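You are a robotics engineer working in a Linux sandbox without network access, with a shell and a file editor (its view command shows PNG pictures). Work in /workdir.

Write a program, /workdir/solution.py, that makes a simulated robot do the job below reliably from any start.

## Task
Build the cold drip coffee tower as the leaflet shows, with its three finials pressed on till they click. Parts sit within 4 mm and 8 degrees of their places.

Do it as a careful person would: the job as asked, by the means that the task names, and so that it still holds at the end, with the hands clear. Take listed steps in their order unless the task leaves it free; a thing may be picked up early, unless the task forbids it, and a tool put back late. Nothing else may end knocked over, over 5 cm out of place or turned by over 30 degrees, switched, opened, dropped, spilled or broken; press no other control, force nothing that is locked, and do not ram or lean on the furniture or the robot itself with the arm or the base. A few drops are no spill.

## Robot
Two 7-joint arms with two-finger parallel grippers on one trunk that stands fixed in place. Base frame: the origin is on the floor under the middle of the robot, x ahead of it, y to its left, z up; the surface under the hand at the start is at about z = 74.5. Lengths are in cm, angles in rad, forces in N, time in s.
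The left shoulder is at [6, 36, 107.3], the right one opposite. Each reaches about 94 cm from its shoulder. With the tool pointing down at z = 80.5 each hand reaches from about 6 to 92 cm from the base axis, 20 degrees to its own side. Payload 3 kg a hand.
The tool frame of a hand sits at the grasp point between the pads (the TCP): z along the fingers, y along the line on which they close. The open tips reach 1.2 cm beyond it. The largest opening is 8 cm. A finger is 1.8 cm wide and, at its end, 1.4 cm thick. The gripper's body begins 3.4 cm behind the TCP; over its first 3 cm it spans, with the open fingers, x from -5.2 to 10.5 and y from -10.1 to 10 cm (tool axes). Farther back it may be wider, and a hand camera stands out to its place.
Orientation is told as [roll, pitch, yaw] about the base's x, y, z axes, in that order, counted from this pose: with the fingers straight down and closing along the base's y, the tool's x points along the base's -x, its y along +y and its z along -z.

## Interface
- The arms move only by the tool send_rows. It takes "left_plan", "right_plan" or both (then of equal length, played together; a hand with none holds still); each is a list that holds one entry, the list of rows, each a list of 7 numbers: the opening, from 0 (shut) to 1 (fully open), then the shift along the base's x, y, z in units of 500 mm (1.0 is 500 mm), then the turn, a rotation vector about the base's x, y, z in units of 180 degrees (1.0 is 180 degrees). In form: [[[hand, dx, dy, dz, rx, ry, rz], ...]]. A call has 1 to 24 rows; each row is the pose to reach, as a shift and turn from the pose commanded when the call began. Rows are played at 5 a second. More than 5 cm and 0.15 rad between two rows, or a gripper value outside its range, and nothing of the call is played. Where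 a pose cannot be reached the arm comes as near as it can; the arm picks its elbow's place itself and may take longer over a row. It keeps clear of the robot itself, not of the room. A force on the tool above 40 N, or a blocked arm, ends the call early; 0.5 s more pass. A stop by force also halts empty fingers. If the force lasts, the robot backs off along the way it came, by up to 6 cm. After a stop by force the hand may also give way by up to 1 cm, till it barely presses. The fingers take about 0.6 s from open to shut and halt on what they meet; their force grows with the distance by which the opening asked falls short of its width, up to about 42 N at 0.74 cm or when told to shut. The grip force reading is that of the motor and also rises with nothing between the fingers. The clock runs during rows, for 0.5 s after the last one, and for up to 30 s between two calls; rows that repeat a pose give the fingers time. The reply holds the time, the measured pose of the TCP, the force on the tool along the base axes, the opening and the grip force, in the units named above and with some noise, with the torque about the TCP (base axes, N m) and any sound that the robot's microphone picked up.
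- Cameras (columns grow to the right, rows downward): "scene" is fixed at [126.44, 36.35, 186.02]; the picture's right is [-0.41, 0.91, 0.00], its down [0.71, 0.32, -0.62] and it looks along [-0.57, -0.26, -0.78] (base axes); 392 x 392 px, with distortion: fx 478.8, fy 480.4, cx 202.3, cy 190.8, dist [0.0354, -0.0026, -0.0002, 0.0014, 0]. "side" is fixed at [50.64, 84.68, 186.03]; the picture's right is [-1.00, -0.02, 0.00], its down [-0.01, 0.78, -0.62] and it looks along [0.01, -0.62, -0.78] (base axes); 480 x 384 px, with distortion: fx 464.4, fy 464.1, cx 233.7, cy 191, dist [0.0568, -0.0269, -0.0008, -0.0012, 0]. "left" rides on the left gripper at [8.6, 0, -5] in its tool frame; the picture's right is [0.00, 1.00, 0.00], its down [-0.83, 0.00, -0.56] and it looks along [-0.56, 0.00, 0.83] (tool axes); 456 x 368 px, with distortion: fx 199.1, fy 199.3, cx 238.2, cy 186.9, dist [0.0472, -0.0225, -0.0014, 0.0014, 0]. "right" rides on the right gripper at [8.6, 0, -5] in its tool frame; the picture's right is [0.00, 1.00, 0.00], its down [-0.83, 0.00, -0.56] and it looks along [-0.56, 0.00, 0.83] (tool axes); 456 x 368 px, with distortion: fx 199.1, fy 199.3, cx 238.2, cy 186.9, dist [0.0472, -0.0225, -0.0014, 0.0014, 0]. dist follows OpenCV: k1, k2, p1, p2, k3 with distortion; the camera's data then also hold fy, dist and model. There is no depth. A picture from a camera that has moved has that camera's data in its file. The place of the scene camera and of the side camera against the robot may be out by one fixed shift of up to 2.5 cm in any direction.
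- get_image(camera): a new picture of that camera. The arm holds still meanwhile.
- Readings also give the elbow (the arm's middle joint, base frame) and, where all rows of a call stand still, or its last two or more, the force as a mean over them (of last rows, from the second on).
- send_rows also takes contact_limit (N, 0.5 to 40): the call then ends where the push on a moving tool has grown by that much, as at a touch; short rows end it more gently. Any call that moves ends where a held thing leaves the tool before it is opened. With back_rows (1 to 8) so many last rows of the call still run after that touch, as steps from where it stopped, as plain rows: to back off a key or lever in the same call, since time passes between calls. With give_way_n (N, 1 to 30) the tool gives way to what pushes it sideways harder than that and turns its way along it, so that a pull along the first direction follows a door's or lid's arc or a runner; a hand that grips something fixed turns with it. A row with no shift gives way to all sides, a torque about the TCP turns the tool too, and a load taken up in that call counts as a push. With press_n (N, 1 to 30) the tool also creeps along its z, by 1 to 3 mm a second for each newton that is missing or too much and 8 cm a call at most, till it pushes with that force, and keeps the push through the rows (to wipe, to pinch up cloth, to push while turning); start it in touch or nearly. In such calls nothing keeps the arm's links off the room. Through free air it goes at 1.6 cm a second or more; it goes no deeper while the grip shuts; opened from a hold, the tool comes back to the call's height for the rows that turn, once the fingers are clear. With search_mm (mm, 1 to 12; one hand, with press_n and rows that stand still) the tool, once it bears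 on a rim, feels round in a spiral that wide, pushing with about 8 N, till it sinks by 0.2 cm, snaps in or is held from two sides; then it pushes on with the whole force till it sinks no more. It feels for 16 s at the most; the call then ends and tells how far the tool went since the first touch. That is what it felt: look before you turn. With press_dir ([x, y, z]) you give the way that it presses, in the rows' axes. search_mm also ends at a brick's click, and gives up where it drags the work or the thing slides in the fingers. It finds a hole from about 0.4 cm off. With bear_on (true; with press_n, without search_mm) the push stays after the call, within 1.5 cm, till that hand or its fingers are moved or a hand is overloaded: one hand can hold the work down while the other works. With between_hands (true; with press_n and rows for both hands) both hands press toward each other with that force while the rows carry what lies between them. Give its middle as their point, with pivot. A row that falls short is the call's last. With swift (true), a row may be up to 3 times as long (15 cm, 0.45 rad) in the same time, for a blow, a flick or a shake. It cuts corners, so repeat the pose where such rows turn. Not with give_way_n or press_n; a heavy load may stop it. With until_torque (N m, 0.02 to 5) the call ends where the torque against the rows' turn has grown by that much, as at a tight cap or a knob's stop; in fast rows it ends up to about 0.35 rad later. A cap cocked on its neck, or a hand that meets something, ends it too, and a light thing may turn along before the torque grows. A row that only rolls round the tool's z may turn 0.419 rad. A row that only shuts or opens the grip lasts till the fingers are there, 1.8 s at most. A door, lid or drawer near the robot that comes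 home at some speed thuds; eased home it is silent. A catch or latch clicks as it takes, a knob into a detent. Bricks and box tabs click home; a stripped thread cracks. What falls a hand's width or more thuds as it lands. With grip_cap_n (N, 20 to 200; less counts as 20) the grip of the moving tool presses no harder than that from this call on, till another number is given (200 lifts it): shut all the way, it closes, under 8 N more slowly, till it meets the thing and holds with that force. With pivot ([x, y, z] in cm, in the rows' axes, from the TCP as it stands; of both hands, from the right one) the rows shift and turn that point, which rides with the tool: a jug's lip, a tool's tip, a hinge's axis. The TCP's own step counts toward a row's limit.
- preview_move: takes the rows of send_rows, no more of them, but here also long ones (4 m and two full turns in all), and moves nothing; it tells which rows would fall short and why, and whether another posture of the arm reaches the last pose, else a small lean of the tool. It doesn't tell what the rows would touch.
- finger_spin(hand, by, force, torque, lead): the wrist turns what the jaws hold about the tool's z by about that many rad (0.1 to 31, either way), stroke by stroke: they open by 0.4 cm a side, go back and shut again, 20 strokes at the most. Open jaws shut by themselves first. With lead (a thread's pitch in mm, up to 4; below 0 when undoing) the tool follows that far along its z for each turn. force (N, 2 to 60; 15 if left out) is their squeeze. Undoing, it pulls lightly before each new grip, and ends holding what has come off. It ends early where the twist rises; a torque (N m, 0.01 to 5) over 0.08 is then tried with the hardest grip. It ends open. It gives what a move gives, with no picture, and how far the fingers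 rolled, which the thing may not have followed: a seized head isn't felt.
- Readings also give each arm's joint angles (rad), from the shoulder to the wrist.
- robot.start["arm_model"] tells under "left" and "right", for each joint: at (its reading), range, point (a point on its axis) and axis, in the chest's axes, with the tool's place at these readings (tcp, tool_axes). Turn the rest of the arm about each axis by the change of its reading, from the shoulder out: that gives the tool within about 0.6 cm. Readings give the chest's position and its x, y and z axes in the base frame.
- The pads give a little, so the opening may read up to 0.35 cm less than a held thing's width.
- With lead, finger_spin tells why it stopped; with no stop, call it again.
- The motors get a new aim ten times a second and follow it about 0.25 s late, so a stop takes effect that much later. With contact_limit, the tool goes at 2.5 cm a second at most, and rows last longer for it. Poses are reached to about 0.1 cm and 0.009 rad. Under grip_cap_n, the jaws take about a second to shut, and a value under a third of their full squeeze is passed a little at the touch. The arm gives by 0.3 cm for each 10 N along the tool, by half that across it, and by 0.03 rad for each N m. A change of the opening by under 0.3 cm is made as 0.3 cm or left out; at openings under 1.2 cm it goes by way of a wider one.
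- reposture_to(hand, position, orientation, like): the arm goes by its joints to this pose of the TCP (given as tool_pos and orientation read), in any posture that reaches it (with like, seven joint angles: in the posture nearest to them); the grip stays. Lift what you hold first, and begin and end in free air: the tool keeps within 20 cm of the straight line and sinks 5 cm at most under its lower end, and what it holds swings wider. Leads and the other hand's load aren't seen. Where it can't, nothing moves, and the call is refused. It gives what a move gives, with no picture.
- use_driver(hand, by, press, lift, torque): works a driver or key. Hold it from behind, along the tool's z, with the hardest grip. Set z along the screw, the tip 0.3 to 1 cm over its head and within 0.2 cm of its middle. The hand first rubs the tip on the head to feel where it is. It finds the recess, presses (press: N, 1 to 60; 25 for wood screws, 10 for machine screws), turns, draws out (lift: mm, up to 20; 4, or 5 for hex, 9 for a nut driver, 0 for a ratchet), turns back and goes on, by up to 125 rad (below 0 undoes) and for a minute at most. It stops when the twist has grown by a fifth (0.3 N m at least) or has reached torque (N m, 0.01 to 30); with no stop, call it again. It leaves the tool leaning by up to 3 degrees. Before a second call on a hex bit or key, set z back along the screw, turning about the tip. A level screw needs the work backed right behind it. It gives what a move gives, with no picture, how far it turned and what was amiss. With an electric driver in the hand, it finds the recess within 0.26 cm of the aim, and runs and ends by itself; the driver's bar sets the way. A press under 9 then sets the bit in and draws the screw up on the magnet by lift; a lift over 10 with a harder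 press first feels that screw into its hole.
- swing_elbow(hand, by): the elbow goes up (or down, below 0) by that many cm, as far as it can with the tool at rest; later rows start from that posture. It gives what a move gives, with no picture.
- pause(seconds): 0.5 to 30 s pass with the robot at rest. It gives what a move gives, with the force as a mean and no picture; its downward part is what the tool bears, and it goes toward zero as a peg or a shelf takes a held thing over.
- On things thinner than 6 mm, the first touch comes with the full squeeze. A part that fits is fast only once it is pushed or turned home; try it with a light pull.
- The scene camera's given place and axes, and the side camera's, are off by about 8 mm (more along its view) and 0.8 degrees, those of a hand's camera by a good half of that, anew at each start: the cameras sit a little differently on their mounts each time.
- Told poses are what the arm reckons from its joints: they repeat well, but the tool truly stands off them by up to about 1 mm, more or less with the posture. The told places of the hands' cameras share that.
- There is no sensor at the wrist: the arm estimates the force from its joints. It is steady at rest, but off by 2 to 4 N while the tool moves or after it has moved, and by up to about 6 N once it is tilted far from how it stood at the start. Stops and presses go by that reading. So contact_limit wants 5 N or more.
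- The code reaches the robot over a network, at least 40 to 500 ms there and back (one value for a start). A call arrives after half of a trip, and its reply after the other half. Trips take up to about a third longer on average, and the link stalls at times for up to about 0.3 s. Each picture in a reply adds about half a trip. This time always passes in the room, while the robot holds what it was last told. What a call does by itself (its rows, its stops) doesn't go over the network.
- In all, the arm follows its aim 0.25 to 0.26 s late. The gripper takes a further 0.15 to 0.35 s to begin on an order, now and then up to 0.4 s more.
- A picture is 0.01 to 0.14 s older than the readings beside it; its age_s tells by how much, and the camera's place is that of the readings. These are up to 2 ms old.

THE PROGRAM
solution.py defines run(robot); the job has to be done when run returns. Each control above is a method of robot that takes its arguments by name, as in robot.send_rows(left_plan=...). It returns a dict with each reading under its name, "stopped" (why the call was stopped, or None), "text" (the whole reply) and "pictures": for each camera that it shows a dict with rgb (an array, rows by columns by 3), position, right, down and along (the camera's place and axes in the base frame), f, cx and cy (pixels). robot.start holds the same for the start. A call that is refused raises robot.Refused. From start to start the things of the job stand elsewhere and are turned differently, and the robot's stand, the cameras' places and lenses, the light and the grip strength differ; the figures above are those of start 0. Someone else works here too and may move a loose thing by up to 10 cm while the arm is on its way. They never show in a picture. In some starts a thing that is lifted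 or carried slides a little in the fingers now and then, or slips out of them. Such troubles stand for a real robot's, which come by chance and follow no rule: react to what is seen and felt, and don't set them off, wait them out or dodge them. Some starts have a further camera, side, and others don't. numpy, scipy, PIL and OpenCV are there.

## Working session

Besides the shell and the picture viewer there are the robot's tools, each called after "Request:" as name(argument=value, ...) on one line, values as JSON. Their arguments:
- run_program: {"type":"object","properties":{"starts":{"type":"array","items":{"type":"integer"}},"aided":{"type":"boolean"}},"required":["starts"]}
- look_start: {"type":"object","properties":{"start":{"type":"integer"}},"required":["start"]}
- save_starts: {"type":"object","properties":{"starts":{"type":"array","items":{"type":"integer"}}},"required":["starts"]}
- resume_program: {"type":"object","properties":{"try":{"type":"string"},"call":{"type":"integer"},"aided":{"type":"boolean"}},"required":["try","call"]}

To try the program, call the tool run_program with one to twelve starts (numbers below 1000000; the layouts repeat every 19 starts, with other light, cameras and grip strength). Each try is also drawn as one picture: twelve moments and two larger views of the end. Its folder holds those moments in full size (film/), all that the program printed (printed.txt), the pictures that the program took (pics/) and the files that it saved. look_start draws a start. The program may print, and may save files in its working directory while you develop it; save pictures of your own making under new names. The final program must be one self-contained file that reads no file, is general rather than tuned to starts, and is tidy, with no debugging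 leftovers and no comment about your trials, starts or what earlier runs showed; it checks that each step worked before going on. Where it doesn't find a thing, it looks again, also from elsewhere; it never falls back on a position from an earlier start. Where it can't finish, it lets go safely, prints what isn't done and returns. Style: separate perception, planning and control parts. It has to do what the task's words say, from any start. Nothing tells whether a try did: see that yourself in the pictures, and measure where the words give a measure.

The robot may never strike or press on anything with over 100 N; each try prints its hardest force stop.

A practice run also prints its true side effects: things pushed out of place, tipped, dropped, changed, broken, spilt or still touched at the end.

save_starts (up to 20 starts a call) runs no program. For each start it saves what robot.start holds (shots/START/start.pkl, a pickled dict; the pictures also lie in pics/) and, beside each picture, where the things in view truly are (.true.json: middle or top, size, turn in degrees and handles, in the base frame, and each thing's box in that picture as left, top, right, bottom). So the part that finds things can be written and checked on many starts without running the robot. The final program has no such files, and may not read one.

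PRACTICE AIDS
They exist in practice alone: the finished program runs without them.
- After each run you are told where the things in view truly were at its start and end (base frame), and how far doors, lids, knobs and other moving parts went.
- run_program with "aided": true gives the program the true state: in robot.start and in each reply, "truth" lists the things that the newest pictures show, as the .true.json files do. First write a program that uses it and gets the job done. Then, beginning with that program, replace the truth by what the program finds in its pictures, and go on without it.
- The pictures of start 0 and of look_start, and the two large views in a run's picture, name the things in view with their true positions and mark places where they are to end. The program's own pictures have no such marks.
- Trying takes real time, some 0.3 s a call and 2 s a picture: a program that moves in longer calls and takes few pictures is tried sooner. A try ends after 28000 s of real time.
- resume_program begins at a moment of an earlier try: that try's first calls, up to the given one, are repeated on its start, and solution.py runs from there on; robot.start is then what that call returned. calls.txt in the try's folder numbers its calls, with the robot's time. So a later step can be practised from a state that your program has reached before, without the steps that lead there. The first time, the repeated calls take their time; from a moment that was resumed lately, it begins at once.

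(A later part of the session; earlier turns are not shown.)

```bash
cd /workdir && cat src/l_build.py
```

```text
NOMINAL_TABLE = 74.5
TOUCH = 6.0  # the push at which a feeling move ends
STRIDE, CARRYING_STRIDE = 4.0, 1.5  # in each row; a part that is dropped at speed would fly or roll far
STRAY = 10.0  # how far someone else may move a thing
SURVEY_HEIGHT = 33.5
SURVEY_POSES = [(58, 10, 0, 10), (36, 10, 0, 5), (36, 42, 0, 5), (58, 45, 0, 10), (62, 55, -80, 0), (70, 32, -150, 0),
                (45, 50, -70, 10), (45, 8, 60, 5), (66, 12, 50, 15)]  # x, y, yaw and pitch of the left hand


class Builder:
    """Takes the leaflet's steps one by one, and keeps track of where everything is."""

    def __init__(self, robot):
        self.troubles = (Mishap, robot.Refused, ValueError, cv2.error)  # the last two where pictures allow no fit
        self.arms = [Arm(robot, "left"), Arm(robot, "right")]
        self.bench, self.tower, self.active = Bench(NOMINAL_TABLE), None, None
        self.missing = []  # parts that have gone, where they were last
        self.reachable = {}  # parts that the tower won't keep the hands from, and where they were then
        self.errand = None  # the part for whose sake others are being taken away
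        self.vain_searches = 0
        self.failures = 0  # in a row
        self.tried = []  # the moves that were begun meanwhile

    # ---- Getting about ---------------------------------------------------------------

    def travel(self, arm, end, then=None):
        """Goes to a pose by a clear path, such that the arm can go on straight to another."""
        arm.raise_elbow()
        if arm.load and not is_pinched(arm.load, arm.gap):
            self.look_at_load(arm)
        hand, stride = hand_spheres(arm.gap, arm.load), CARRYING_STRIDE if arm.load else STRIDE
        paths = (path for ways in ways_out(arm.pose, end) for path in routes(
            arm.chain, arm.joints, arm.pose, end, ways, hand, self.bench.obstacles(), self.bench.height, stride, then))
        for path in itertools.islice(paths, 4):
            if arm.can_follow(path if then is None else np.r_[path, [then]]):
                arm.trail.append(np.r_[[arm.pose], path])
                stopped = arm.play(path)
                if stopped or not arm.is_at(end, 1.5):
                    raise Mishap(f"the {arm.side} arm was held up: {stopped}")
                return True
        return False

    def rise(self, arm, height):
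        """Takes the whole hand above a height, straight up or drawn back first."""
        hand = hand_spheres(arm.gap, arm.load)
        lack = -hand_gaps(arm.pose[None], hand, [], height)[0, 0]
        return lack < 0.5 or any(self.travel(arm, shifted(drawn_back(arm.pose, back), lack * UP)) for back in (0, 4, 9))

    @contextlib.contextmanager
    def wary_of(self, arm, *hazes):
        """Lifts the hand above spaces in which something may be, and keeps the hands out of them meanwhile."""
        hand = hand_spheres(arm.gap, arm.load)
        gaps = hand_gaps(arm.pose[None], hand, hazes, self.bench.height)[0, 1:]
        if gaps.min() < 0:
            self.rise(arm, max(space.pose[2, 3] for space, gap in zip(hazes, gaps) if gap < 0) + 1)
        before, self.bench.hazes = self.bench.hazes, self.bench.hazes + list(hazes)
        try:
            yield
        finally:
            self.bench.hazes = before

    def retrace(self, arm):
        """Goes back along the last path, if that is still clear."""
        path = arm.trail.pop() if arm.trail else None
        if path is None or not arm.is_at(path[-1], 1.0):
            return False
        gaps = hand_gaps(path, hand_spheres(arm.gap, arm.load), self.bench.obstacles(), self.bench.height)
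        return bool((gaps >= np.minimum(gaps[-1], 0.3)).all()) and not arm.play(path[::-1])

    def ease(self, arm):
        """Takes a cramped arm a little way towards an easier posture."""
        hand = hand_spheres(arm.gap, arm.load)
        paths = escapes(arm.chain, arm.joints, arm.pose, hand, self.bench.obstacles(), self.bench.height)
        path = next(filter(arm.can_follow, itertools.islice(paths, 8)), None)
        return path is not None and not arm.play(path)

    def backtracking(self, arm):
        """Yields where the arm is, and then at each earlier or easier place to which it goes."""
        for _ in range(4):
            yield
            if not (self.retrace(arm) or self.ease(arm)):
                return

    def park(self, arm):
        """Takes an arm to its side of the robot, high over the table."""
        pose = make_pose([33, 57 * arm.sign, self.bench.height + 37.5], TOOL_DOWN)
        if not any(arm.is_at(pose) or self.travel(arm, pose) for _ in self.backtracking(arm)):
            if not self.rise(arm, self.bench.height + 44):
                raise Mishap(f"the {arm.side} arm finds no way back")
            arm.reposture(shifted(pose, 10 * UP))
            arm.go(pose)
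        if arm.is_contorted(0.6):
            arm.reposture(pose)

    def use(self, arm):
        """Only one arm works at a time; the other waits at its side."""
        if self.active is not arm:
            self.park(self.arms[arm is self.arms[0]])
            self.active = arm
        return arm

    def arm_for(self, point):
        return self.use(self.active if self.active and abs(point[1]) < 8 else self.arms[int(point[1] < 0)])

    # ---- Looking ---------------------------------------------------------------------

    def look_at(self, arm, targets, count, choices=(), earlier=(), others=True):
        """Pictures of some points from several sides. The choices are the tool's axes to prefer."""
        hand, views = hand_spheres(arm.gap, arm.load), []
        yaws = np.array([0, 1.2, -1.2, 2.2, -2.2]) + RANDOM.uniform(-0.4, 0.4) * bool(self.failures)
        choices = [*choices, *[tool_axes(yaw) for yaw in yaws if not arm.load]]

        def plan(axes):
            eyes = [view.eye for view in [*earlier, *views]]
            return viewpoints(arm.chain, axes, targets, hand, arm.load, self.bench, count - len(views), eyes)

        worths = [plan(axes)[1] * (1.4 if k == 0 else 1) for k, axes in enumerate(choices)] if others else [0]
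        for k in np.argsort(worths)[::-1]:
            views += [arm.look() for tool in plan(choices[k])[0][::-1] if self.travel(arm, tool)]
            if len(views) == count:
                break
        return views

    def look_at_load(self, arm):
        """Takes a picture, and corrects how the load sits in the hand."""
        view = arm.look()
        arm.load = fit_load(arm.load, arm.load_views, self.bench.things(), arm.first_down)
        return view

    def look_round(self, arm, centre):
        """Pictures of the table round a place."""
        around = lattice(*[np.linspace(-13, 13, 5)] * 2, [0]).reshape(-1, 3)
        choices = [arm.pose[:3, :3]] if arm.load else []
        return self.look_at(arm, np.r_[centre[:2], self.bench.height + 3] + around, 4, choices)

    def sweep(self, arm, shift=0 * UP):
        """Pictures of the arm's half of the table from above."""
        views = []
        for x, y, yaw, pitch in SURVEY_POSES:
            pose = make_pose([x, y * arm.sign, self.bench.height + SURVEY_HEIGHT] + shift,
                             tool_axes(np.radians(yaw) * arm.sign, np.radians(pitch)))
            poses = shifted(pose, np.outer([0, 6, 12], UP))
            clear = hand_gaps(poses, hand_spheres(arm.WIDEST), self.bench.obstacles(), self.bench.height).min(1) > 2.5
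            if clear.any() and self.travel(self.use(arm), poses[clear][0]):
                arm.set_gap(arm.WIDEST)
                views.append(arm.look())
        return views

    def survey(self):
        """Finds how the cameras sit, and what is on the table."""
        for arm in self.arms:
            arm.go(shifted(arm.pose, max(0, NOMINAL_TABLE + SURVEY_HEIGHT - arm.pose[2, 3]) * UP))
        views, heights = [], []
        for arm in self.arms:
            own = self.sweep(arm)
            arm.mount, height = calibrate(own, NOMINAL_TABLE)
            views += own
            heights.append(height)
        self.bench = survey_bench(views, float(np.median([NOMINAL_TABLE, *heights])))

    def known(self, kind):
        return [part for part in self.bench.parts if part.kind is kind]

    def loose(self, kind=None):
        fixed = self.tower.parts() if self.tower else []
        return [part for part in self.bench.parts if kind in (None, part.kind) and part not in fixed]

    def lacking(self):
        """How many parts of each kind are not known to be anywhere."""
        counts = {kind: count - len(self.known(kind)) for kind, count in CONTENTS.items()}
        return {kind: count for kind, count in counts.items() if count > 0}

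    def lose(self, part):
        if part in self.bench.parts:
            self.bench.parts.remove(part)
        self.missing.append(part)

    def note_gone(self, views, *but):
        """Takes note of the loose parts that these views no longer show."""
        gone = [part for part in self.loose() if part not in but and is_gone(part, views, self.bench)]
        for part in gone:
            self.lose(part)
        return gone

    def search_seats(self, centre, reach):
        """Looks whether a part that is lacking has fallen into a seat within some reach of a place."""
        for seat in self.tower.vacant() if self.tower else []:
            ghost = Part(seat.kind, self.tower.goal(seat))
            if seat.kind not in self.lacking() or np.linalg.norm((ghost.centre - centre)[:2]) > reach:
                continue
            with self.wary_of(self.active, haze(ghost.centre, seat.kind.radius, ghost.skin(200)[:, 2].max() + 1)):
                views = self.look_at(self.arm_for(ghost.centre), ghost.skin(), 3)
            found = len(views) > 1 and find_in_seat(seat, ghost.pose, views, self.bench)
            if found and not any(clash(found, other) for other in self.loose()):
                self.bench.parts.append(found)
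                self.tower.admit(found, seat)

    def search_near(self, part):
        """Looks round the place where a part was last."""
        views = self.look_round(self.arm_for(part.centre), part.centre)
        self.note_gone(views)
        low, high = part.centre[:2] - part.reach - 18, part.centre[:2] + part.reach + 18
        self.bench.parts += find_parts(self.lacking(), views, self.bench, self.bench.things(), low, high)

    def search_table(self):
        """Looks over the whole table for the parts that are lacking, from other places than before."""
        shift = np.r_[RANDOM.uniform(-5, 5, 2), 0]
        views = [view for arm in self.arms for view in self.sweep(arm, shift)]
        self.note_gone(views)
        low, high = self.bench.outline.min(0), self.bench.outline.max(0)
        self.bench.parts += find_parts(self.lacking(), views, self.bench, self.bench.things(), low, high)
        if self.tower and self.lacking():
            self.search_tower(views)
        self.missing = []

    def search_tower(self, views):
        """Looks for parts that have fallen onto the tower."""
        middle, height = self.tower.foot.part.centre, self.tower.top() + 10 - self.bench.height
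        arm = self.arm_for(middle)
        views = views + self.look_at(arm, np.concatenate([part.skin() for part in self.tower.parts()]), 3)
        self.bench.parts += find_parts(self.lacking(), views, self.bench, self.bench.things(),
                                       middle[:2] - 13, middle[:2] + 13, height, keen=True)
        self.search_seats(middle, BASE.radius)

    def catch_up(self):
        """Looks for the parts that have gone, before a hand comes near the table again."""
        while self.missing:
            with self.wary_of(self.active, *[haze(part.centre, 18, self.bench.height + 15) for part in self.missing]):
                part = self.missing[0]
                self.search_seats(part.centre, 7)
                if part.kind in self.lacking():
                    self.search_near(part)
                self.missing = [other for other in self.missing[1:] if other.kind in self.lacking()]
                if part.kind in self.lacking():
                    self.search_table()

    def inspect(self, arm, part, choices=()):
        """Takes close pictures of a part, and corrects its pose."""
        with self.wary_of(arm, haze(part.centre, part.kind.radius + STRAY, part.skin(200)[:, 2].max() - 1)):
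            plain = part.kind in (SHORT_POST, LONG_POST, DECK) and part.axis[2] > 0.99
            views = self.look_at(arm, part.skin(), 2 if plain else 3, choices)
        if len(views) < 2:
            raise Mishap(f"the {arm.side} hand gets no view of the {part.kind.name}")
        if self.tower and part in self.tower.parts():
            self.follow_tower(arm, [], views)
            return views
        found = find_again(part, views, self.bench)
        if found is None:
            self.lose(part)
            raise Mishap(f"the {part.kind.name} is not where it was")
        part.pose, part.score = found.pose, found.score
        if self.note_gone(views, part):
            raise Mishap(f"the {self.missing[0].kind.name} has been moved")
        return views

    def confirm(self, part, views):
        """Checks that the newest view shows the part where the others did, and refines its pose."""
        things = self.bench.things(part)
        motion, share = fit_parts([part], views[-1:], things, spring([0.3, 0.3, 0.02], 0.01))
        drift = np.linalg.norm(to_world(motion, part.centre[None])[0] - part.centre)
        if drift > 0.4 or share < 0.25 or is_gone(part, views[-1:], self.bench):
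            raise Mishap(f"the {part.kind.name} has shifted")
        motion, _ = fit_parts([part], views, things, spring(0.2, 0.05), FINE)
        part.pose = levelled(Part(part.kind, motion @ part.pose), views, things).pose

    def follow_tower(self, arm, guides, views):
        """Corrects the tower's place from the views. If they don't show it there, finds it anew and says so."""
        if fit_tower(self.tower, guides, views, self.bench):
            return True
        foot = self.tower.foot.part
        with self.wary_of(arm, haze(foot.centre, BASE.radius + STRAY, self.tower.top())):
            views = self.look_round(arm, foot.centre)
        if not (views and find_tower(self.tower, views, self.bench)):
            raise Mishap("the tower is not where it was")
        return False

    # ---- Picking and placing ---------------------------------------------------------

    def planner(self, part, seats, later=None, change=0.3, bench=None):
        """The change is the cost of taking the other arm."""
        chains, costs = zip(*[(arm.chain, 0 if arm is self.active else change) for arm in self.arms])
        return Planner(part, seats, self.tower, bench or self.bench, chains, costs, self.tried, later)

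    def approach(self, arm, part, move, views):
        """Brings the open hand in front of a part, and adds a picture from there to the views.
        Tells whether the part is turned as the move supposes."""
< truncated lines 287-353 >
... - arm.pose[2, 3]) * UP), 0.22, contact_limit=TOUCH)
        return arm.pose[2, 3] - target[2, 3]

    def insert(self, arm, seat):
        """Sets the load into its seat, and feels for the way in if it bears on a rim."""
        for _ in range(3):
            views = self.carry(arm, self.tower.goal(seat), seat.entry + 2.5, guide_points(self.tower, seat))
            if not self.follow_tower(arm, seat.supports, views):
                continue
            views.append(self.poise(arm, self.tower.goal(seat), seat.entry + 0.7))
            if not self.follow_tower(arm, seat.supports, views):
                continue
            left = self.lower(arm, self.tower.goal(seat), seat.entry + 0.7)
            for _ in range(2):
                if left > 0.3:
                    target = shifted(arm.pose, -left * UP)
                    arm.stand(5, press_n=9, search_mm=4, press_dir=[0, 0, -1])
                    arm.go(shifted(arm.pose, 0.3 * UP))
                    left = self.sink(arm, target)
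            if abs(left) <= np.clip(0.4 * seat.entry, 0.35, 0.7):
                return
            arm.go(shifted(arm.pose, (seat.entry + 2.5 - left) * UP), 1.0)
        raise Mishap(f"the {seat.kind.name} does not go in")

    def release(self, arm):
        """Opens the hand and draws it back. Gives the part where it was let go."""
        part, retreat = arm.held(), retreat_of(arm.load.kind, inverse(arm.load.pose))
        arm.load = None
        arm.set_gap(open_gap(max(arm.gap, arm.width)))
        self.bench.parts.append(part)
        arm.go(drawn_back(arm.pose, retreat), 1.0)
        return part

    def check_seat(self, arm, part, seat):
        """Makes sure from pictures that a part that was let go sits in its seat."""
        views = [arm.look()]
        views += self.look_at(arm, part.skin(), 1, [arm.pose[:3, :3]], views)
        goal, things = self.tower.goal(seat), self.bench.things(part)
        start = Part(part.kind, shifted(part.pose, (goal[2, 3] - part.pose[2, 3]) * UP))
        motion, share = fit_parts([start], views, things, spring([0.2, 0.2, 0.1], 0.03))
        part.pose, part.score = motion @ start.pose, share
        if share < 0.25 or not self.tower.admit(part, seat):
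            raise Mishap(f"the {part.kind.name} does not sit in its place")

    def put_by(self, arm, goal):
        """Sets the load down on the table."""
        self.carry(arm, goal, LIFT)
        self.poise(arm, goal, 1.2)
        self.lower(arm, goal, 1.2)
        return self.release(arm)

    def put_down(self, arm):
        """Gets rid of the load safely, in another way each time that this has failed."""
        goals = self.planner(arm.held(), []).refuges(arm.chain, arm.source.pose)
        goals = (goal for goal in goals if placements(arm, goal, self.bench))
        goals = list(itertools.islice(goals, max(1, self.failures - 1)))
        if not goals:
            raise Mishap(f"no place was found to put down the {arm.load.kind.name}")
        self.put_by(arm, goals[-1])

    def let_down(self, arm, depth):
        """Lowers the load straight down till it bears, and lets go."""
        self.sink(arm, shifted(arm.pose, -max(depth, 0) * UP))
        self.release(arm)

    def put_back(self, arm):
        """Lets the load down again if it is still over the place where it was taken. Tells whether it did."""
        away = arm.held().centre - arm.source.centre
        if np.linalg.norm(away[:2]) > 1 or away[2] > 2 * LIFT or angle_between(arm.held().axis, arm.source.axis) > 0.3:
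            return False
        self.let_down(arm, away[2])
        return True

    def drag(self, index, start, end):
        """Draws what lies under the shut fingertips along the table."""
        arm = self.use(self.arms[index])
        arm.set_gap(0)
        if self.travel(arm, shifted(start, 2.5 * UP), start):
            if abs(self.sink(arm, start)) < 0.5:
                arm.go(shifted(arm.pose, (end - start)[:3, 3]), 0.25, press_n=TOUCH)
            arm.go(shifted(arm.pose, 4.5 * UP), 1.0)

    def shift(self, part, seats, later=None):
        """Makes one move with a part: into a seat, or by. With what will stand there later, only by."""
        rough = self.planner(part, seats, later).direct()
        if np.isfinite(rough.cost):
            arm, choices = self.use(self.arms[rough.arm]), [swing(rough.take[:3, 2], -UP) @ rough.take[:3, :3]]
        else:
            arm, choices = self.arm_for(part.centre), []
        views, change = self.inspect(arm, part, choices), 0.3
        if any(self.tower.admit(part, seat) for seat in seats):
            return
        for _ in range(4):
            planner = self.planner(part, seats, later, change)
            move = planner.aside() if later else planner.best()
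            stroke = self.failures > 1 and move.cost > 3 * planner.FAIR_COST and planner.stroke()
            if stroke:
                self.drag(*stroke)
            if stroke or not np.isfinite(move.cost):
                raise Mishap(f"no grip was found for the {part.kind.name}")
            if self.arms[move.arm] is not arm:
                arm, change = self.use(self.arms[move.arm]), 10.0
                views = self.inspect(arm, part)
                continue
            self.tried.append(move)
            if self.approach(arm, part, move, views):
                break
            self.tried.pop()
        else:
            raise Mishap(f"it is not plain how the {part.kind.name} lies")
        self.pick(arm, part, move, views)
        if move.seat:
            snaps = arm.snaps
            self.insert(arm, move.seat)
            move.seat.pressed = part.kind is FINIAL and arm.snaps > snaps
            self.check_seat(arm, self.release(arm), move.seat)
        else:
            self.put_by(arm, move.goal)

    def blocker_of(self, part):
        """The part to put by first, where other parts are what keeps the hands from this one."""
        def within_reach(without):
            return self.planner(part, [], bench=self.bench.without(without)).within_reach()

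        def gap(other):
            return other.distance(part.skin()).min()

        if within_reach([]):
            return None
        near = sorted((other for other in self.loose() if other is not part and gap(other) < 12), key=gap)
        top = self.tower.last_in()[:5]
        if top and not within_reach(near):
            return top[0] if within_reach(near + top) else None
        movable = (other for other in near if np.isfinite(self.planner(other, []).aside().cost))
        return next(movable, None) if within_reach(near) else None

    def fetch(self, part, seats):
        """Moves a part, or first what is in the way."""
        blocker = self.blocker_of(part) if self.failures or part is self.errand else None
        if blocker:
            self.errand = part
        self.shift(*((blocker, []) if blocker else (part, seats)))

    def hover(self, top, gap, yaws):
        """Brings a hand with the fingers down to just above a point, at one of these yaws. Gives the arm."""
        tools = make_pose(top, turn(np.outer(yaws, UP)) @ TOOL_DOWN)
        for arm in sorted(self.arms, key=lambda arm: arm is not self.active):
            self.use(arm).set_gap(gap)
            costs = posture_costs(arm.chain, tools, self.bench.obstacles(), self.bench.height)
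            costs += 0.2 * np.abs(twist_between(arm.pose, tools))
            if any(self.travel(arm, shifted(tool, 2.5 * UP), tool) for tool in tools[np.argsort(costs)[:4]]):
                return arm
        raise Mishap("the arms find no way to a finial")

    def straighten(self, seat):
        """Pinches a finial from two sides in turn, which sets it upright on its pin."""
        self.follow_tower(self.active, seat.supports, self.look_at(self.active, seat.part.skin(), 2))
        height, width = FINIAL.grips[0]
        middle = self.tower.goal(seat)[:3, 3] + (height + 0.15) * UP
        for yaw in (0, np.pi / 2):
            arm = self.hover(middle, open_gap(width), [yaw, yaw + np.pi])
            if not arm.go(make_pose(middle, arm.pose[:3, :3]), 0.45, contact_limit=TOUCH + 1):
                arm.set_gap(0)
                arm.set_gap(open_gap(width))
            arm.go(shifted(arm.pose, 4.5 * UP), 1.0)

    def press(self, seat):
        """Presses a finial home with the shut fingertips."""
        if self.failures:
            self.straighten(seat)
        top = self.tower.goal(seat)[:3, 3] + (FINIAL.height + 1.2) * UP
        arm = self.hover(top, 0, np.arange(12) * np.pi / 6)
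        snaps = arm.snaps
        arm.look()
        proud = self.sink(arm, make_pose(top))
        if -0.3 < proud < 0.18 + 0.1 * self.failures:
            arm.stand(10, press_n=30)
            for _ in range(6):
                if arm.snaps == snaps and arm.go(shifted(arm.pose, -0.15 * UP), 0.05):
                    break
        arm.go(shifted(arm.pose, 4.5 * UP), 1.0)
        seat.pressed = arm.snaps > snaps
        if proud < -0.45:
            self.lose(seat.part)
            seat.part = None
            raise Mishap("a finial is not on its pin")
        if not seat.pressed:
            raise Mishap("a finial has not clicked")

    # ---- The job ---------------------------------------------------------------------

    def recover(self):
        """After a mishap, brings the hands into a state from which a step can begin anew."""
        for arm in [arm for arm in self.arms if arm.load]:
            part, load, arm.load = arm.held(), arm.load, None
            arm.stand(4)
            if arm.gap < arm.EMPTY:
                arm.set_gap(min(arm.width, 2.0))
                self.lose(part)
                continue
            arm.load = load
            self.look_at_load(arm)
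            if self.put_back(arm):
                continue
            if self.failures > 1:
                self.park(arm)
            self.put_down(arm)

    def persist(self, done, action, tries):
        """Repeats an action till its aim is reached."""
        for _ in range(tries):
            if done():
                break
            try:
                self.recover()
                self.catch_up()
                if self.failures > 1 or self.active.is_contorted():
                    self.park(self.active)
                if not done():
                    action()
                self.failures, self.tried = 0, []
            except self.troubles as mishap:
                print(f"Trying again: {mishap}")
                self.failures += 1
        return done()

    def find_base(self):
        if not self.known(BASE):
            return self.search_table()
        base = self.known(BASE)[0]
        self.inspect(self.arm_for(base.centre), base)
        self.tower = Tower(base)

    def crowding(self):
        """The loose parts near the base of which it isn't known whether they can be reached in their turn."""
        return [part for part in self.loose() if self.tower.distance(part.centre) < 22
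                and np.linalg.norm(part.centre - self.reachable.get(part, np.inf)) > 1]

    def make_room(self):
        """Moves a part away from the base if the tower would later keep the hands from it."""
        for part in self.crowding()[:1]:
            steps = [step for step in self.tower.steps if not self.finished(step)]
            before = list(itertools.takewhile(lambda step: step[0].kind is not part.kind, steps))
            coming = [Part(seat.kind, self.tower.goal(seat)) for seat in itertools.chain(*before)]
            if coming and len(before) < len(steps):
                if part.kind is FINIAL:
                    self.inspect(self.arm_for(part.centre), part)
                used = [other for step in before for other in self.loose(step[0].kind)]
                later, seats = self.bench.obstacles(part, *used) + coming, steps[len(before)]
                planner = self.planner(part, seats, later)
                if planner.onward_cost(part.pose) > planner.FAIR_COST + 2 and np.isfinite(planner.aside().cost):
                    self.shift(part, seats, later)
            self.reachable[part] = part.centre

    def advance(self):
        """Does the next thing towards finishing the first step that isn't."""
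        step = next(step for step in self.tower.steps if not self.finished(step))
        kind, free = step[0].kind, [seat for seat in step if not seat.part]
        unpressed = [seat for seat in step if seat.part and kind is FINIAL and not seat.pressed]
        here = self.active.pose[:3, 3]
        parts = sorted(self.loose(kind), key=lambda part: (round(part.axis[2]), np.linalg.norm(part.centre - here)))
        strays = [part for part in self.loose()
                  if part is self.errand or self.tower.distance(part.centre) < BASE.radius]
        if strays and self.failures < 4:
            self.fetch(strays[0], free if strays[0].kind is kind else [])
        elif unpressed:
            self.press(unpressed[0])
        elif parts:
            self.fetch(parts[self.failures // 2 % len(parts)], free)
        elif self.vain_searches < 3:
            self.search_table()
            self.vain_searches += not self.loose(kind)
        else:
            raise Impasse(f"no {kind.name} is to be found")

    @staticmethod
    def finished(seats):
        return all(seat.part and (seat.pressed or seat.kind is not FINIAL) for seat in seats)

    def build(self):
        """Takes the leaflet's steps in their order."""
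        self.survey()
        self.persist(lambda: not self.lacking(), self.search_table, 1)
        if not self.persist(lambda: self.tower, self.find_base, 5):
            raise Impasse("the base is not to be found")
        seats = []
        for step in self.tower.steps:
            seats += step
            self.persist(lambda: not self.crowding(), self.make_room, len(self.crowding()) + 4)
            if not self.persist(lambda: self.finished(seats), self.advance, 14 + 4 * len(step)):
                raise Impasse(f"the tries for the {step[0].kind.name} are used up")

    def leave(self):
        """Puts down what is still held, takes the hands away and tells what isn't done."""
        self.missing = []
        self.persist(lambda: not any(arm.load for arm in self.arms), lambda: None, 3)
        for arm in sorted(self.arms, key=lambda arm: arm is not self.active):
            try:
                if arm.load:
                    self.let_down(arm, arm.held().skin(200)[:, 2].min() - self.bench.height)
                self.park(arm)
            except self.troubles as mishap:
                print(f"The {arm.side} arm stays where it is: {mishap}")
        undone = [step[0].kind.name for step in self.tower.steps if not self.finished(step)] if self.tower else ["all"]
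        print(f"Not done: {', '.join(undone)}." if undone else "The tower is built.")


def run(robot):
    builder = Builder(robot)
    try:
        builder.build()
    except (Impasse, *builder.troubles) as mishap:
        print(f"Giving up: {mishap}")
    builder.leave()
```

```bash
cd /workdir && sed -n 285,356p src/l_build.py; cat src/g_track.py
```

```text
        """Brings the open hand in front of a part, and adds a picture from there to the views.
        Tells whether the part is turned as the move supposes."""
        retreat = retreat_of(part.kind, inverse(part.pose) @ move.take)
        arm.set_gap(min(open_gap(move.width), arm.opening * arm.WIDEST))
        if not any(self.travel(arm, drawn_back(move.take, retreat), move.take) for _ in self.backtracking(arm)):
            raise Mishap(f"the {arm.side} arm finds no way to the {part.kind.name}")
        arm.set_gap(open_gap(move.width))
        views.append(arm.look())
        before = Part(part.kind, part.pose)
        self.confirm(part, views)
        if part.kind is not FINIAL:
            move.take = part.pose @ inverse(before.pose) @ move.take
            return True
        part.pose = (find_again(part, views, self.bench) or part).pose
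        move.take = shifted(move.take, part.centre - before.centre)
        return move.as_ball or angle_between(part.axis, before.axis) < 0.35

    def pick(self, arm, part, move, views):
        """Takes the part that is in front of the open hand, and lifts it."""
        kind, front = part.kind, drawn_back(move.take, retreat_of(part.kind, inverse(part.pose) @ move.take))
        try:
            if not arm.is_at(front, 0.15):
                arm.go(front)
            arm.go(move.take, 0.45, contact_limit=TOUCH + 1)
            if not arm.is_at(move.take, 0.3):
                raise Mishap(f"the fingers met something at the {kind.name}")
            views.append(arm.look())
            self.confirm(part, views)
            arm.shut_on(move.width)
            if abs(arm.gap - move.width + 0.1) > 0.45 + 0.3 * move.as_ball:
                raise Mishap(f"the fingers closed to {arm.gap} cm on the {kind.name}")
        except Mishap:
            arm.set_gap(open_gap(move.width))
            arm.go(front, 1.5)
            raise
        arm.width, arm.source, arm.first_down = move.width, part, -arm.pose[2, :3]
        arm.load = squared_up(Part(kind, inverse(views[-1].tool) @ (upright(part) if move.as_ball else part).pose))
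        self.bench.parts.remove(part)
        arm.go(shifted(arm.pose, max(lift_of(kind), self.tower.take_out(part)) * UP), 1.0)
        if kind is FINIAL:
            arm.go(drawn_back(arm.pose, LIFT), 1.0)

    def carry(self, arm, goal, above, targets=None):
        """Brings the load over its goal, with pictures of the targets on the way. Gives the pictures."""
        views, tools = [], placements(arm, goal, self.bench)[:8]
        for tool in (tool for _ in self.backtracking(arm) for tool in tools):
            if targets is not None and len(views) < 2:
                views += self.look_at(arm, targets, 2, [tool[:3, :3]], views, others=False)
            if self.travel(arm, shifted(tool, above * UP), tool):
                return views + [self.look_at_load(arm)]
        raise Mishap(f"the {arm.side} arm finds no way to carry the {arm.load.kind.name}")

    def poise(self, arm, goal, above):
        """Brings the load to just above its goal. Gives a picture from there."""
        if arm.go(shifted(aligned(arm.load, goal, arm.pose), above * UP), 0.5, contact_limit=2 * TOUCH):
            arm.go(shifted(arm.pose, 2 * UP), 1.0)
            raise Mishap(f"the {arm.load.kind.name} met something on its way down")
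        return self.look_at_load(arm)

    def lower(self, arm, goal, above):
        """Lets the poised load down on its goal till it bears. Gives how far above the goal it has stopped."""
        target = aligned(arm.load, goal, arm.pose)
        if not arm.is_at(shifted(target, above * UP), 0.03):
            arm.go(shifted(target, above * UP))
        return self.sink(arm, target)

    def sink(self, arm, target):
        """Goes down slowly to just below a pose, or till it touches. Gives how far above the pose it has stopped."""
        arm.go(shifted(arm.pose, (target[2, 3] - 0.6 - arm.pose[2, 3]) * UP), 0.22, contact_limit=TOUCH)
        return arm.pose[2, 3] - target[2, 3]

    def insert(self, arm, seat):
# ---- Following known parts -----------------------------------------------------------

LEAST_SHARE = 0.36  # of a contour that lies on edges where the part is truly there
SEATED_SCORE = 0.38  # an empty seat has edges too, so a part in it has to show more plainly than elsewhere


def levelled(part, views, things):
    """A part that stands or lies nearly flat does so exactly; fits what is then left free."""
    kind, axis = part.kind, part.axis
    flat = max((UP, unit(axis * [1, 1, 0])), key=lambda other: other @ axis)
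    if angle_between(flat, axis) > max(0.05, 0.3 / kind.reach):
        return part
    axes = swing(axis, flat) @ part.pose[:3, :3]
    pose = make_pose(part.centre - axes @ kind.middle, axes)
    stiffness = spring(0.2, [1e-4, 1e-4, 0.05])
    return Part(kind, fit_parts([Part(kind, pose)], views, things, stiffness)[0] @ pose, part.score)


def find_again(part, views, bench):
    """The part as close views show it near where it was taken to be, or None."""
    kind, things, keen = part.kind, bench.things(part), not part.kind.keyed and bench.perch(part.centre) > 0
    evidence = Evidence(views, bench, things, keen)
    if kind is FINIAL:
        candidates = [finial_near(part.centre, evidence, bench, things)]
    else:
        candidates = [examine(kind, pose, evidence, bench, things) for pose in variants(kind, part.pose)]
    if max(other.score for other in candidates) < SURE_SCORE:
        reach = kind.reach + 11
        low, high = part.centre[:2] - reach, part.centre[:2] + reach
        candidates += find_parts({kind: 1}, views, bench, things, low, high, keen=keen)
    best = max(candidates, key=score_of)
    return levelled(best, views, things) if best.score > LEAST_SCORE else None


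def find_in_seat(seat, goal, views, bench):
    """The part that the views show in a seat or caught just above it, or None."""
    kind, things = seat.kind, bench.things()
    if kind is STONE:  # through the glass it shows by its edges, but not in its own colour
        screens = bench.things(seat.supports[0].part)
        motion, share = fit_parts([Part(kind, goal)], views, screens, spring([0.2, 0.2, 0.1], 0.03))
        best = Part(kind, motion @ goal, share)
    else:
        sides = heading(np.arange(6) * np.pi / 3)
        leaning = shifted(goal, 0.35 * UP) @ make_pose(axes=turn(0.45 * sides))
        on_pin_tips = shifted(goal, seat.entry * UP + 0.9 * sides)
        poses = np.r_[shifted(goal, np.linspace(0, seat.entry * UP, 3)), on_pin_tips if kind is DECK else leaning]
        evidence = Evidence(views, bench, things, keen=True)
        best = max((examine(kind, pose, evidence, bench, things) for pose in poses), key=score_of)
    return best if best.score > SEATED_SCORE else None


def is_gone(part, views, bench):
    """Whether the views show bare table or mat where the part should be, and not its edges."""
    kind, bare = part.kind, []
    chosen = np.flatnonzero(kind.colours < SHADE)[::max(1, len(kind.skin) // 120)]
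    points, normals = to_world(part.pose, kind.skin[chosen]), kind.normals[chosen] @ part.pose[:3, :3].T
    for view in views:
        pixels = view.project(points)
        shows = view.shows(pixels) & ((unit(view.eye - points) * normals).sum(1) > 0.5)
        shows &= np.linalg.norm(view.eye - points, axis=1) < 45
        shows[shows] = ~hidden(points[shows], view.eye, bench.things() + load_of(view))
        bare.append(sample(colour_image(view, bench.height), pixels[shows])[:, [TABLE, MAT]].sum(1) / 255)
    bare = np.concatenate(bare)
    if len(bare) < len(chosen) / 3 or bare.mean() < 0.6:
        return False
    return fit_parts([part], views, bench.things(part), spring(0.1, 0.01))[1] < LEAST_SHARE


def squared_up(load):
    """Closing jaws bring a part's axis into the plane midway between them."""
    if load.kind is DECK:
        origin = load.pose[:3, 3] * [0.5, 1, 1]
        return Part(DECK, make_pose(origin, swing(load.axis, unit(load.axis * [1, 0, 1])) @ load.pose[:3, :3]))
    held_at = -load.pose[:3, 3] @ load.axis
    axes = swing(load.axis, unit(load.axis * [1, 0, 1])) @ load.pose[:3, :3]
    return Part(load.kind, make_pose((load.pose[:3, 3] + held_at * load.axis) * [1, 0, 1] - held_at * axes[:, 2], axes))


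def is_pinched(load, gap):
    """Whether a part in the tool's frame is as wide between the pads as they are apart."""
    pads = lattice([-0.7, 0, 0.7], [-gap / 2, gap / 2], np.linspace(-0.6, 1.1, 6)).reshape(-1, 3)
    return abs(load.distance(pads).min()) < 0.3


def load_share(load, views, things):
    """How much of a held part's contour lies on edges. Its rings count extra, as only they show a slide."""
    likeness, on_ring = [np.zeros(1)], [np.ones(1, bool)]
    for view in views:
        points, tangents = visible_contour([load], view.tool, view, things)
        if len(points):
            _, offsets, strengths = find_edges(view, to_world(view.tool, points), tangents @ view.tool[:3, :3].T, 2)
            likeness.append((strengths * np.exp(-0.5 * (offsets / FINE[-1]) ** 2)).max(1))
            on_ring.append(np.abs(tangents @ load.axis) < 0.1)
    likeness, on_ring = np.concatenate(likeness), np.concatenate(on_ring)
    return float(likeness.mean() + likeness[on_ring].mean()) / 2


def load_near(start, views, things, shifts, turns, blurs=COARSE_TO_FINE):
    """Fits a part in the hand from a guess, which may be off by so much along and about the tool's axes."""
    stiffness = spring(shifts, turns, -start.centre)
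    motion, _ = fit_parts([start], views, things, stiffness, blurs, [view.tool for view in views])
    part = Part(start.kind, motion @ start.pose)
    return replace(part, score=load_share(part, views, things))


def fit_held_deck(load, view, things):
    """How a deck sits in the hand. Held by one side, it may sink or rise between the pads, and tilt either way."""
    def fitted(pose):
        return load_near(Part(DECK, pose), [view], things, [0.15, 0.15, 0.1], [0.01, 0.02, 0.03])

    kept = fitted(load.pose)
    if kept.score > 0.62:
        return kept
    tilts = turn(lattice([-0.06, 0, 0.06], [-0.07, 0, 0.07], [0]).reshape(-1, 3))
    moves = make_pose(np.outer(np.arange(-0.8, 0.9, 0.4), UP)[:, None], tilts).reshape(-1, 4, 4)
    best = fitted(max(map(fitted, moves @ load.pose), key=score_of).pose)
    return best if best.score > kept.score + 0.06 else kept


def fit_load(load, views, things, first_down):
    """How a part sits in the hand: as before, unless the newest views plainly show that it has swung, or slid
    along the fingers or down. First down is the way down, in the tool's axes, when the part was taken."""
    if load.kind is DECK:
        return fit_held_deck(load, views[-1], things)
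    gap = views[-1].gap
    views = [view for view in views[-3:] if abs(view.gap - gap) < 0.3]
    best = replace(load, score=load_near(load, views, things, [0.03, 0.03, 0.05], 0.003, FINE).score)
    merit = best.score * is_pinched(load, gap)
    if merit > 0.65:
        return best
    ways, may_swing = [UP], load.kind is not FINIAL
    for down in (first_down, -views[-1].tool[2, :3]):
        ways += [down] * bool(max(down @ way for way in ways) < 0.96)
    poses = [shifted(load.pose, length * way) for way in ways for length in np.arange(-0.4, 3.3, 0.4)]
    poses += [make_pose(axes=turn(angle * EY)) @ load.pose for angle in np.arange(-0.44, 0.5, 0.125) if may_swing]
    moved = [load_near(guess, views, things, [0.03, 0.02, 0.3], [0.003, 0.08 if may_swing else 0.003, 0.003])
             for guess in (Part(load.kind, pose) for pose in poses) if is_pinched(guess, gap)]
    options = [(merit, best)]
    sight = unit(CAMERA_IN_TOOL[:3, 3])  # a shift along the camera's line to the fingers hardly shows
    for part in (part for part in moved if is_pinched(part, gap)):
        plain = np.linalg.norm(np.cross(part.centre - load.centre, sight)) > 0.22
        doubt = 0.22 / len(views) + 0.06 * (angle_between(part.axis, load.axis) > 0.05)
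        options.append((part.score - doubt, part) if plain else (part.score - 0.1, best))
    return max(options, key=operator.itemgetter(0))[1]


def fit_tower(tower, guides, views, bench):
    """Corrects the tower as a whole, then the parts that will guide the next one. Tells whether it is there."""
    parts = tower.parts()
    stiffness = spring([0.5, 0.5, 0.05], [1e-4, 1e-4, 0.03])
    motion, share = fit_parts(parts, views, bench.things(*parts), stiffness)
    if share < LEAST_SHARE:
        return False
    for part in parts:
        part.pose = motion @ part.pose
    for guide in [seat.part for seat in guides if seat.part and seat is not tower.foot]:
        stiffness = spring([0.04, 0.04, 0.01], 1e-4)
        guide.pose = fit_parts([guide], views, bench.things(guide), stiffness, FINE)[0] @ guide.pose
    return True


def find_tower(tower, views, bench):
    """Looks for a tower that has been moved as a whole. Tells whether it was found."""
    parts, foot = tower.parts(), tower.foot.part.pose
    things = bench.things(*parts)
    evidence = Evidence(views, bench, things)
    disc = np.concatenate([part.skin(200) for part in parts if part.kind.keyed]) - foot[:3, 3]
    beside = 10.5 * heading(np.arange(40) * np.pi / 20)

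    def score(places):
        on, off = (evidence.at(np.pad(places, ((0, 0), (0, 1)))[:, None] + foot[:3, 3] + points)
                   for points in (disc, beside))
        return on[..., [BOARD, DARK]].sum(-1).mean(1) - on[..., TABLE].mean(1) + 0.5 * off[..., TABLE].mean(1)

    place, _ = evolve(score, lattice(*[np.arange(-14.0, 15, 2)] * 2).reshape(-1, 2), 1.0, keep=6, children=8)
    fits = []
    for spin in spun(np.arange(-1.0, 1.1, 0.125)):
        guess = shifted(foot, np.r_[place, 0]) @ spin @ inverse(foot)
        moved = [Part(part.kind, guess @ part.pose) for part in parts]
        motion, share = fit_parts(moved, views, things, spring([0.6, 0.6, 0.05], [1e-4, 1e-4, 0.08]))
        fits.append((share, motion @ guess))
    share, motion = max(fits, key=lambda fit: fit[0])
    for part in parts if share > LEAST_SHARE else []:
        part.pose = motion @ part.pose
    return share > LEAST_SHARE


def guide_points(tower, seat):
    """Points on what the next part has to meet, to aim the camera at."""
    ring = heading(np.arange(12) * np.pi / 6)
    bottom = tower.goal(seat)[:3, 3]
    if seat.kind is DECK:
        tips = [guide.part.pose[:3, 3] + guide.kind.height * UP for guide in seat.supports]
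        return np.concatenate([tip + 0.3 * ring[::3] for tip in tips])
    radius = min(seat.kind.radius, 3.0)
    return np.r_[bottom + seat.entry * UP + 0.5 * radius * ring[::2], bottom + seat.entry * UP + radius * ring]
```

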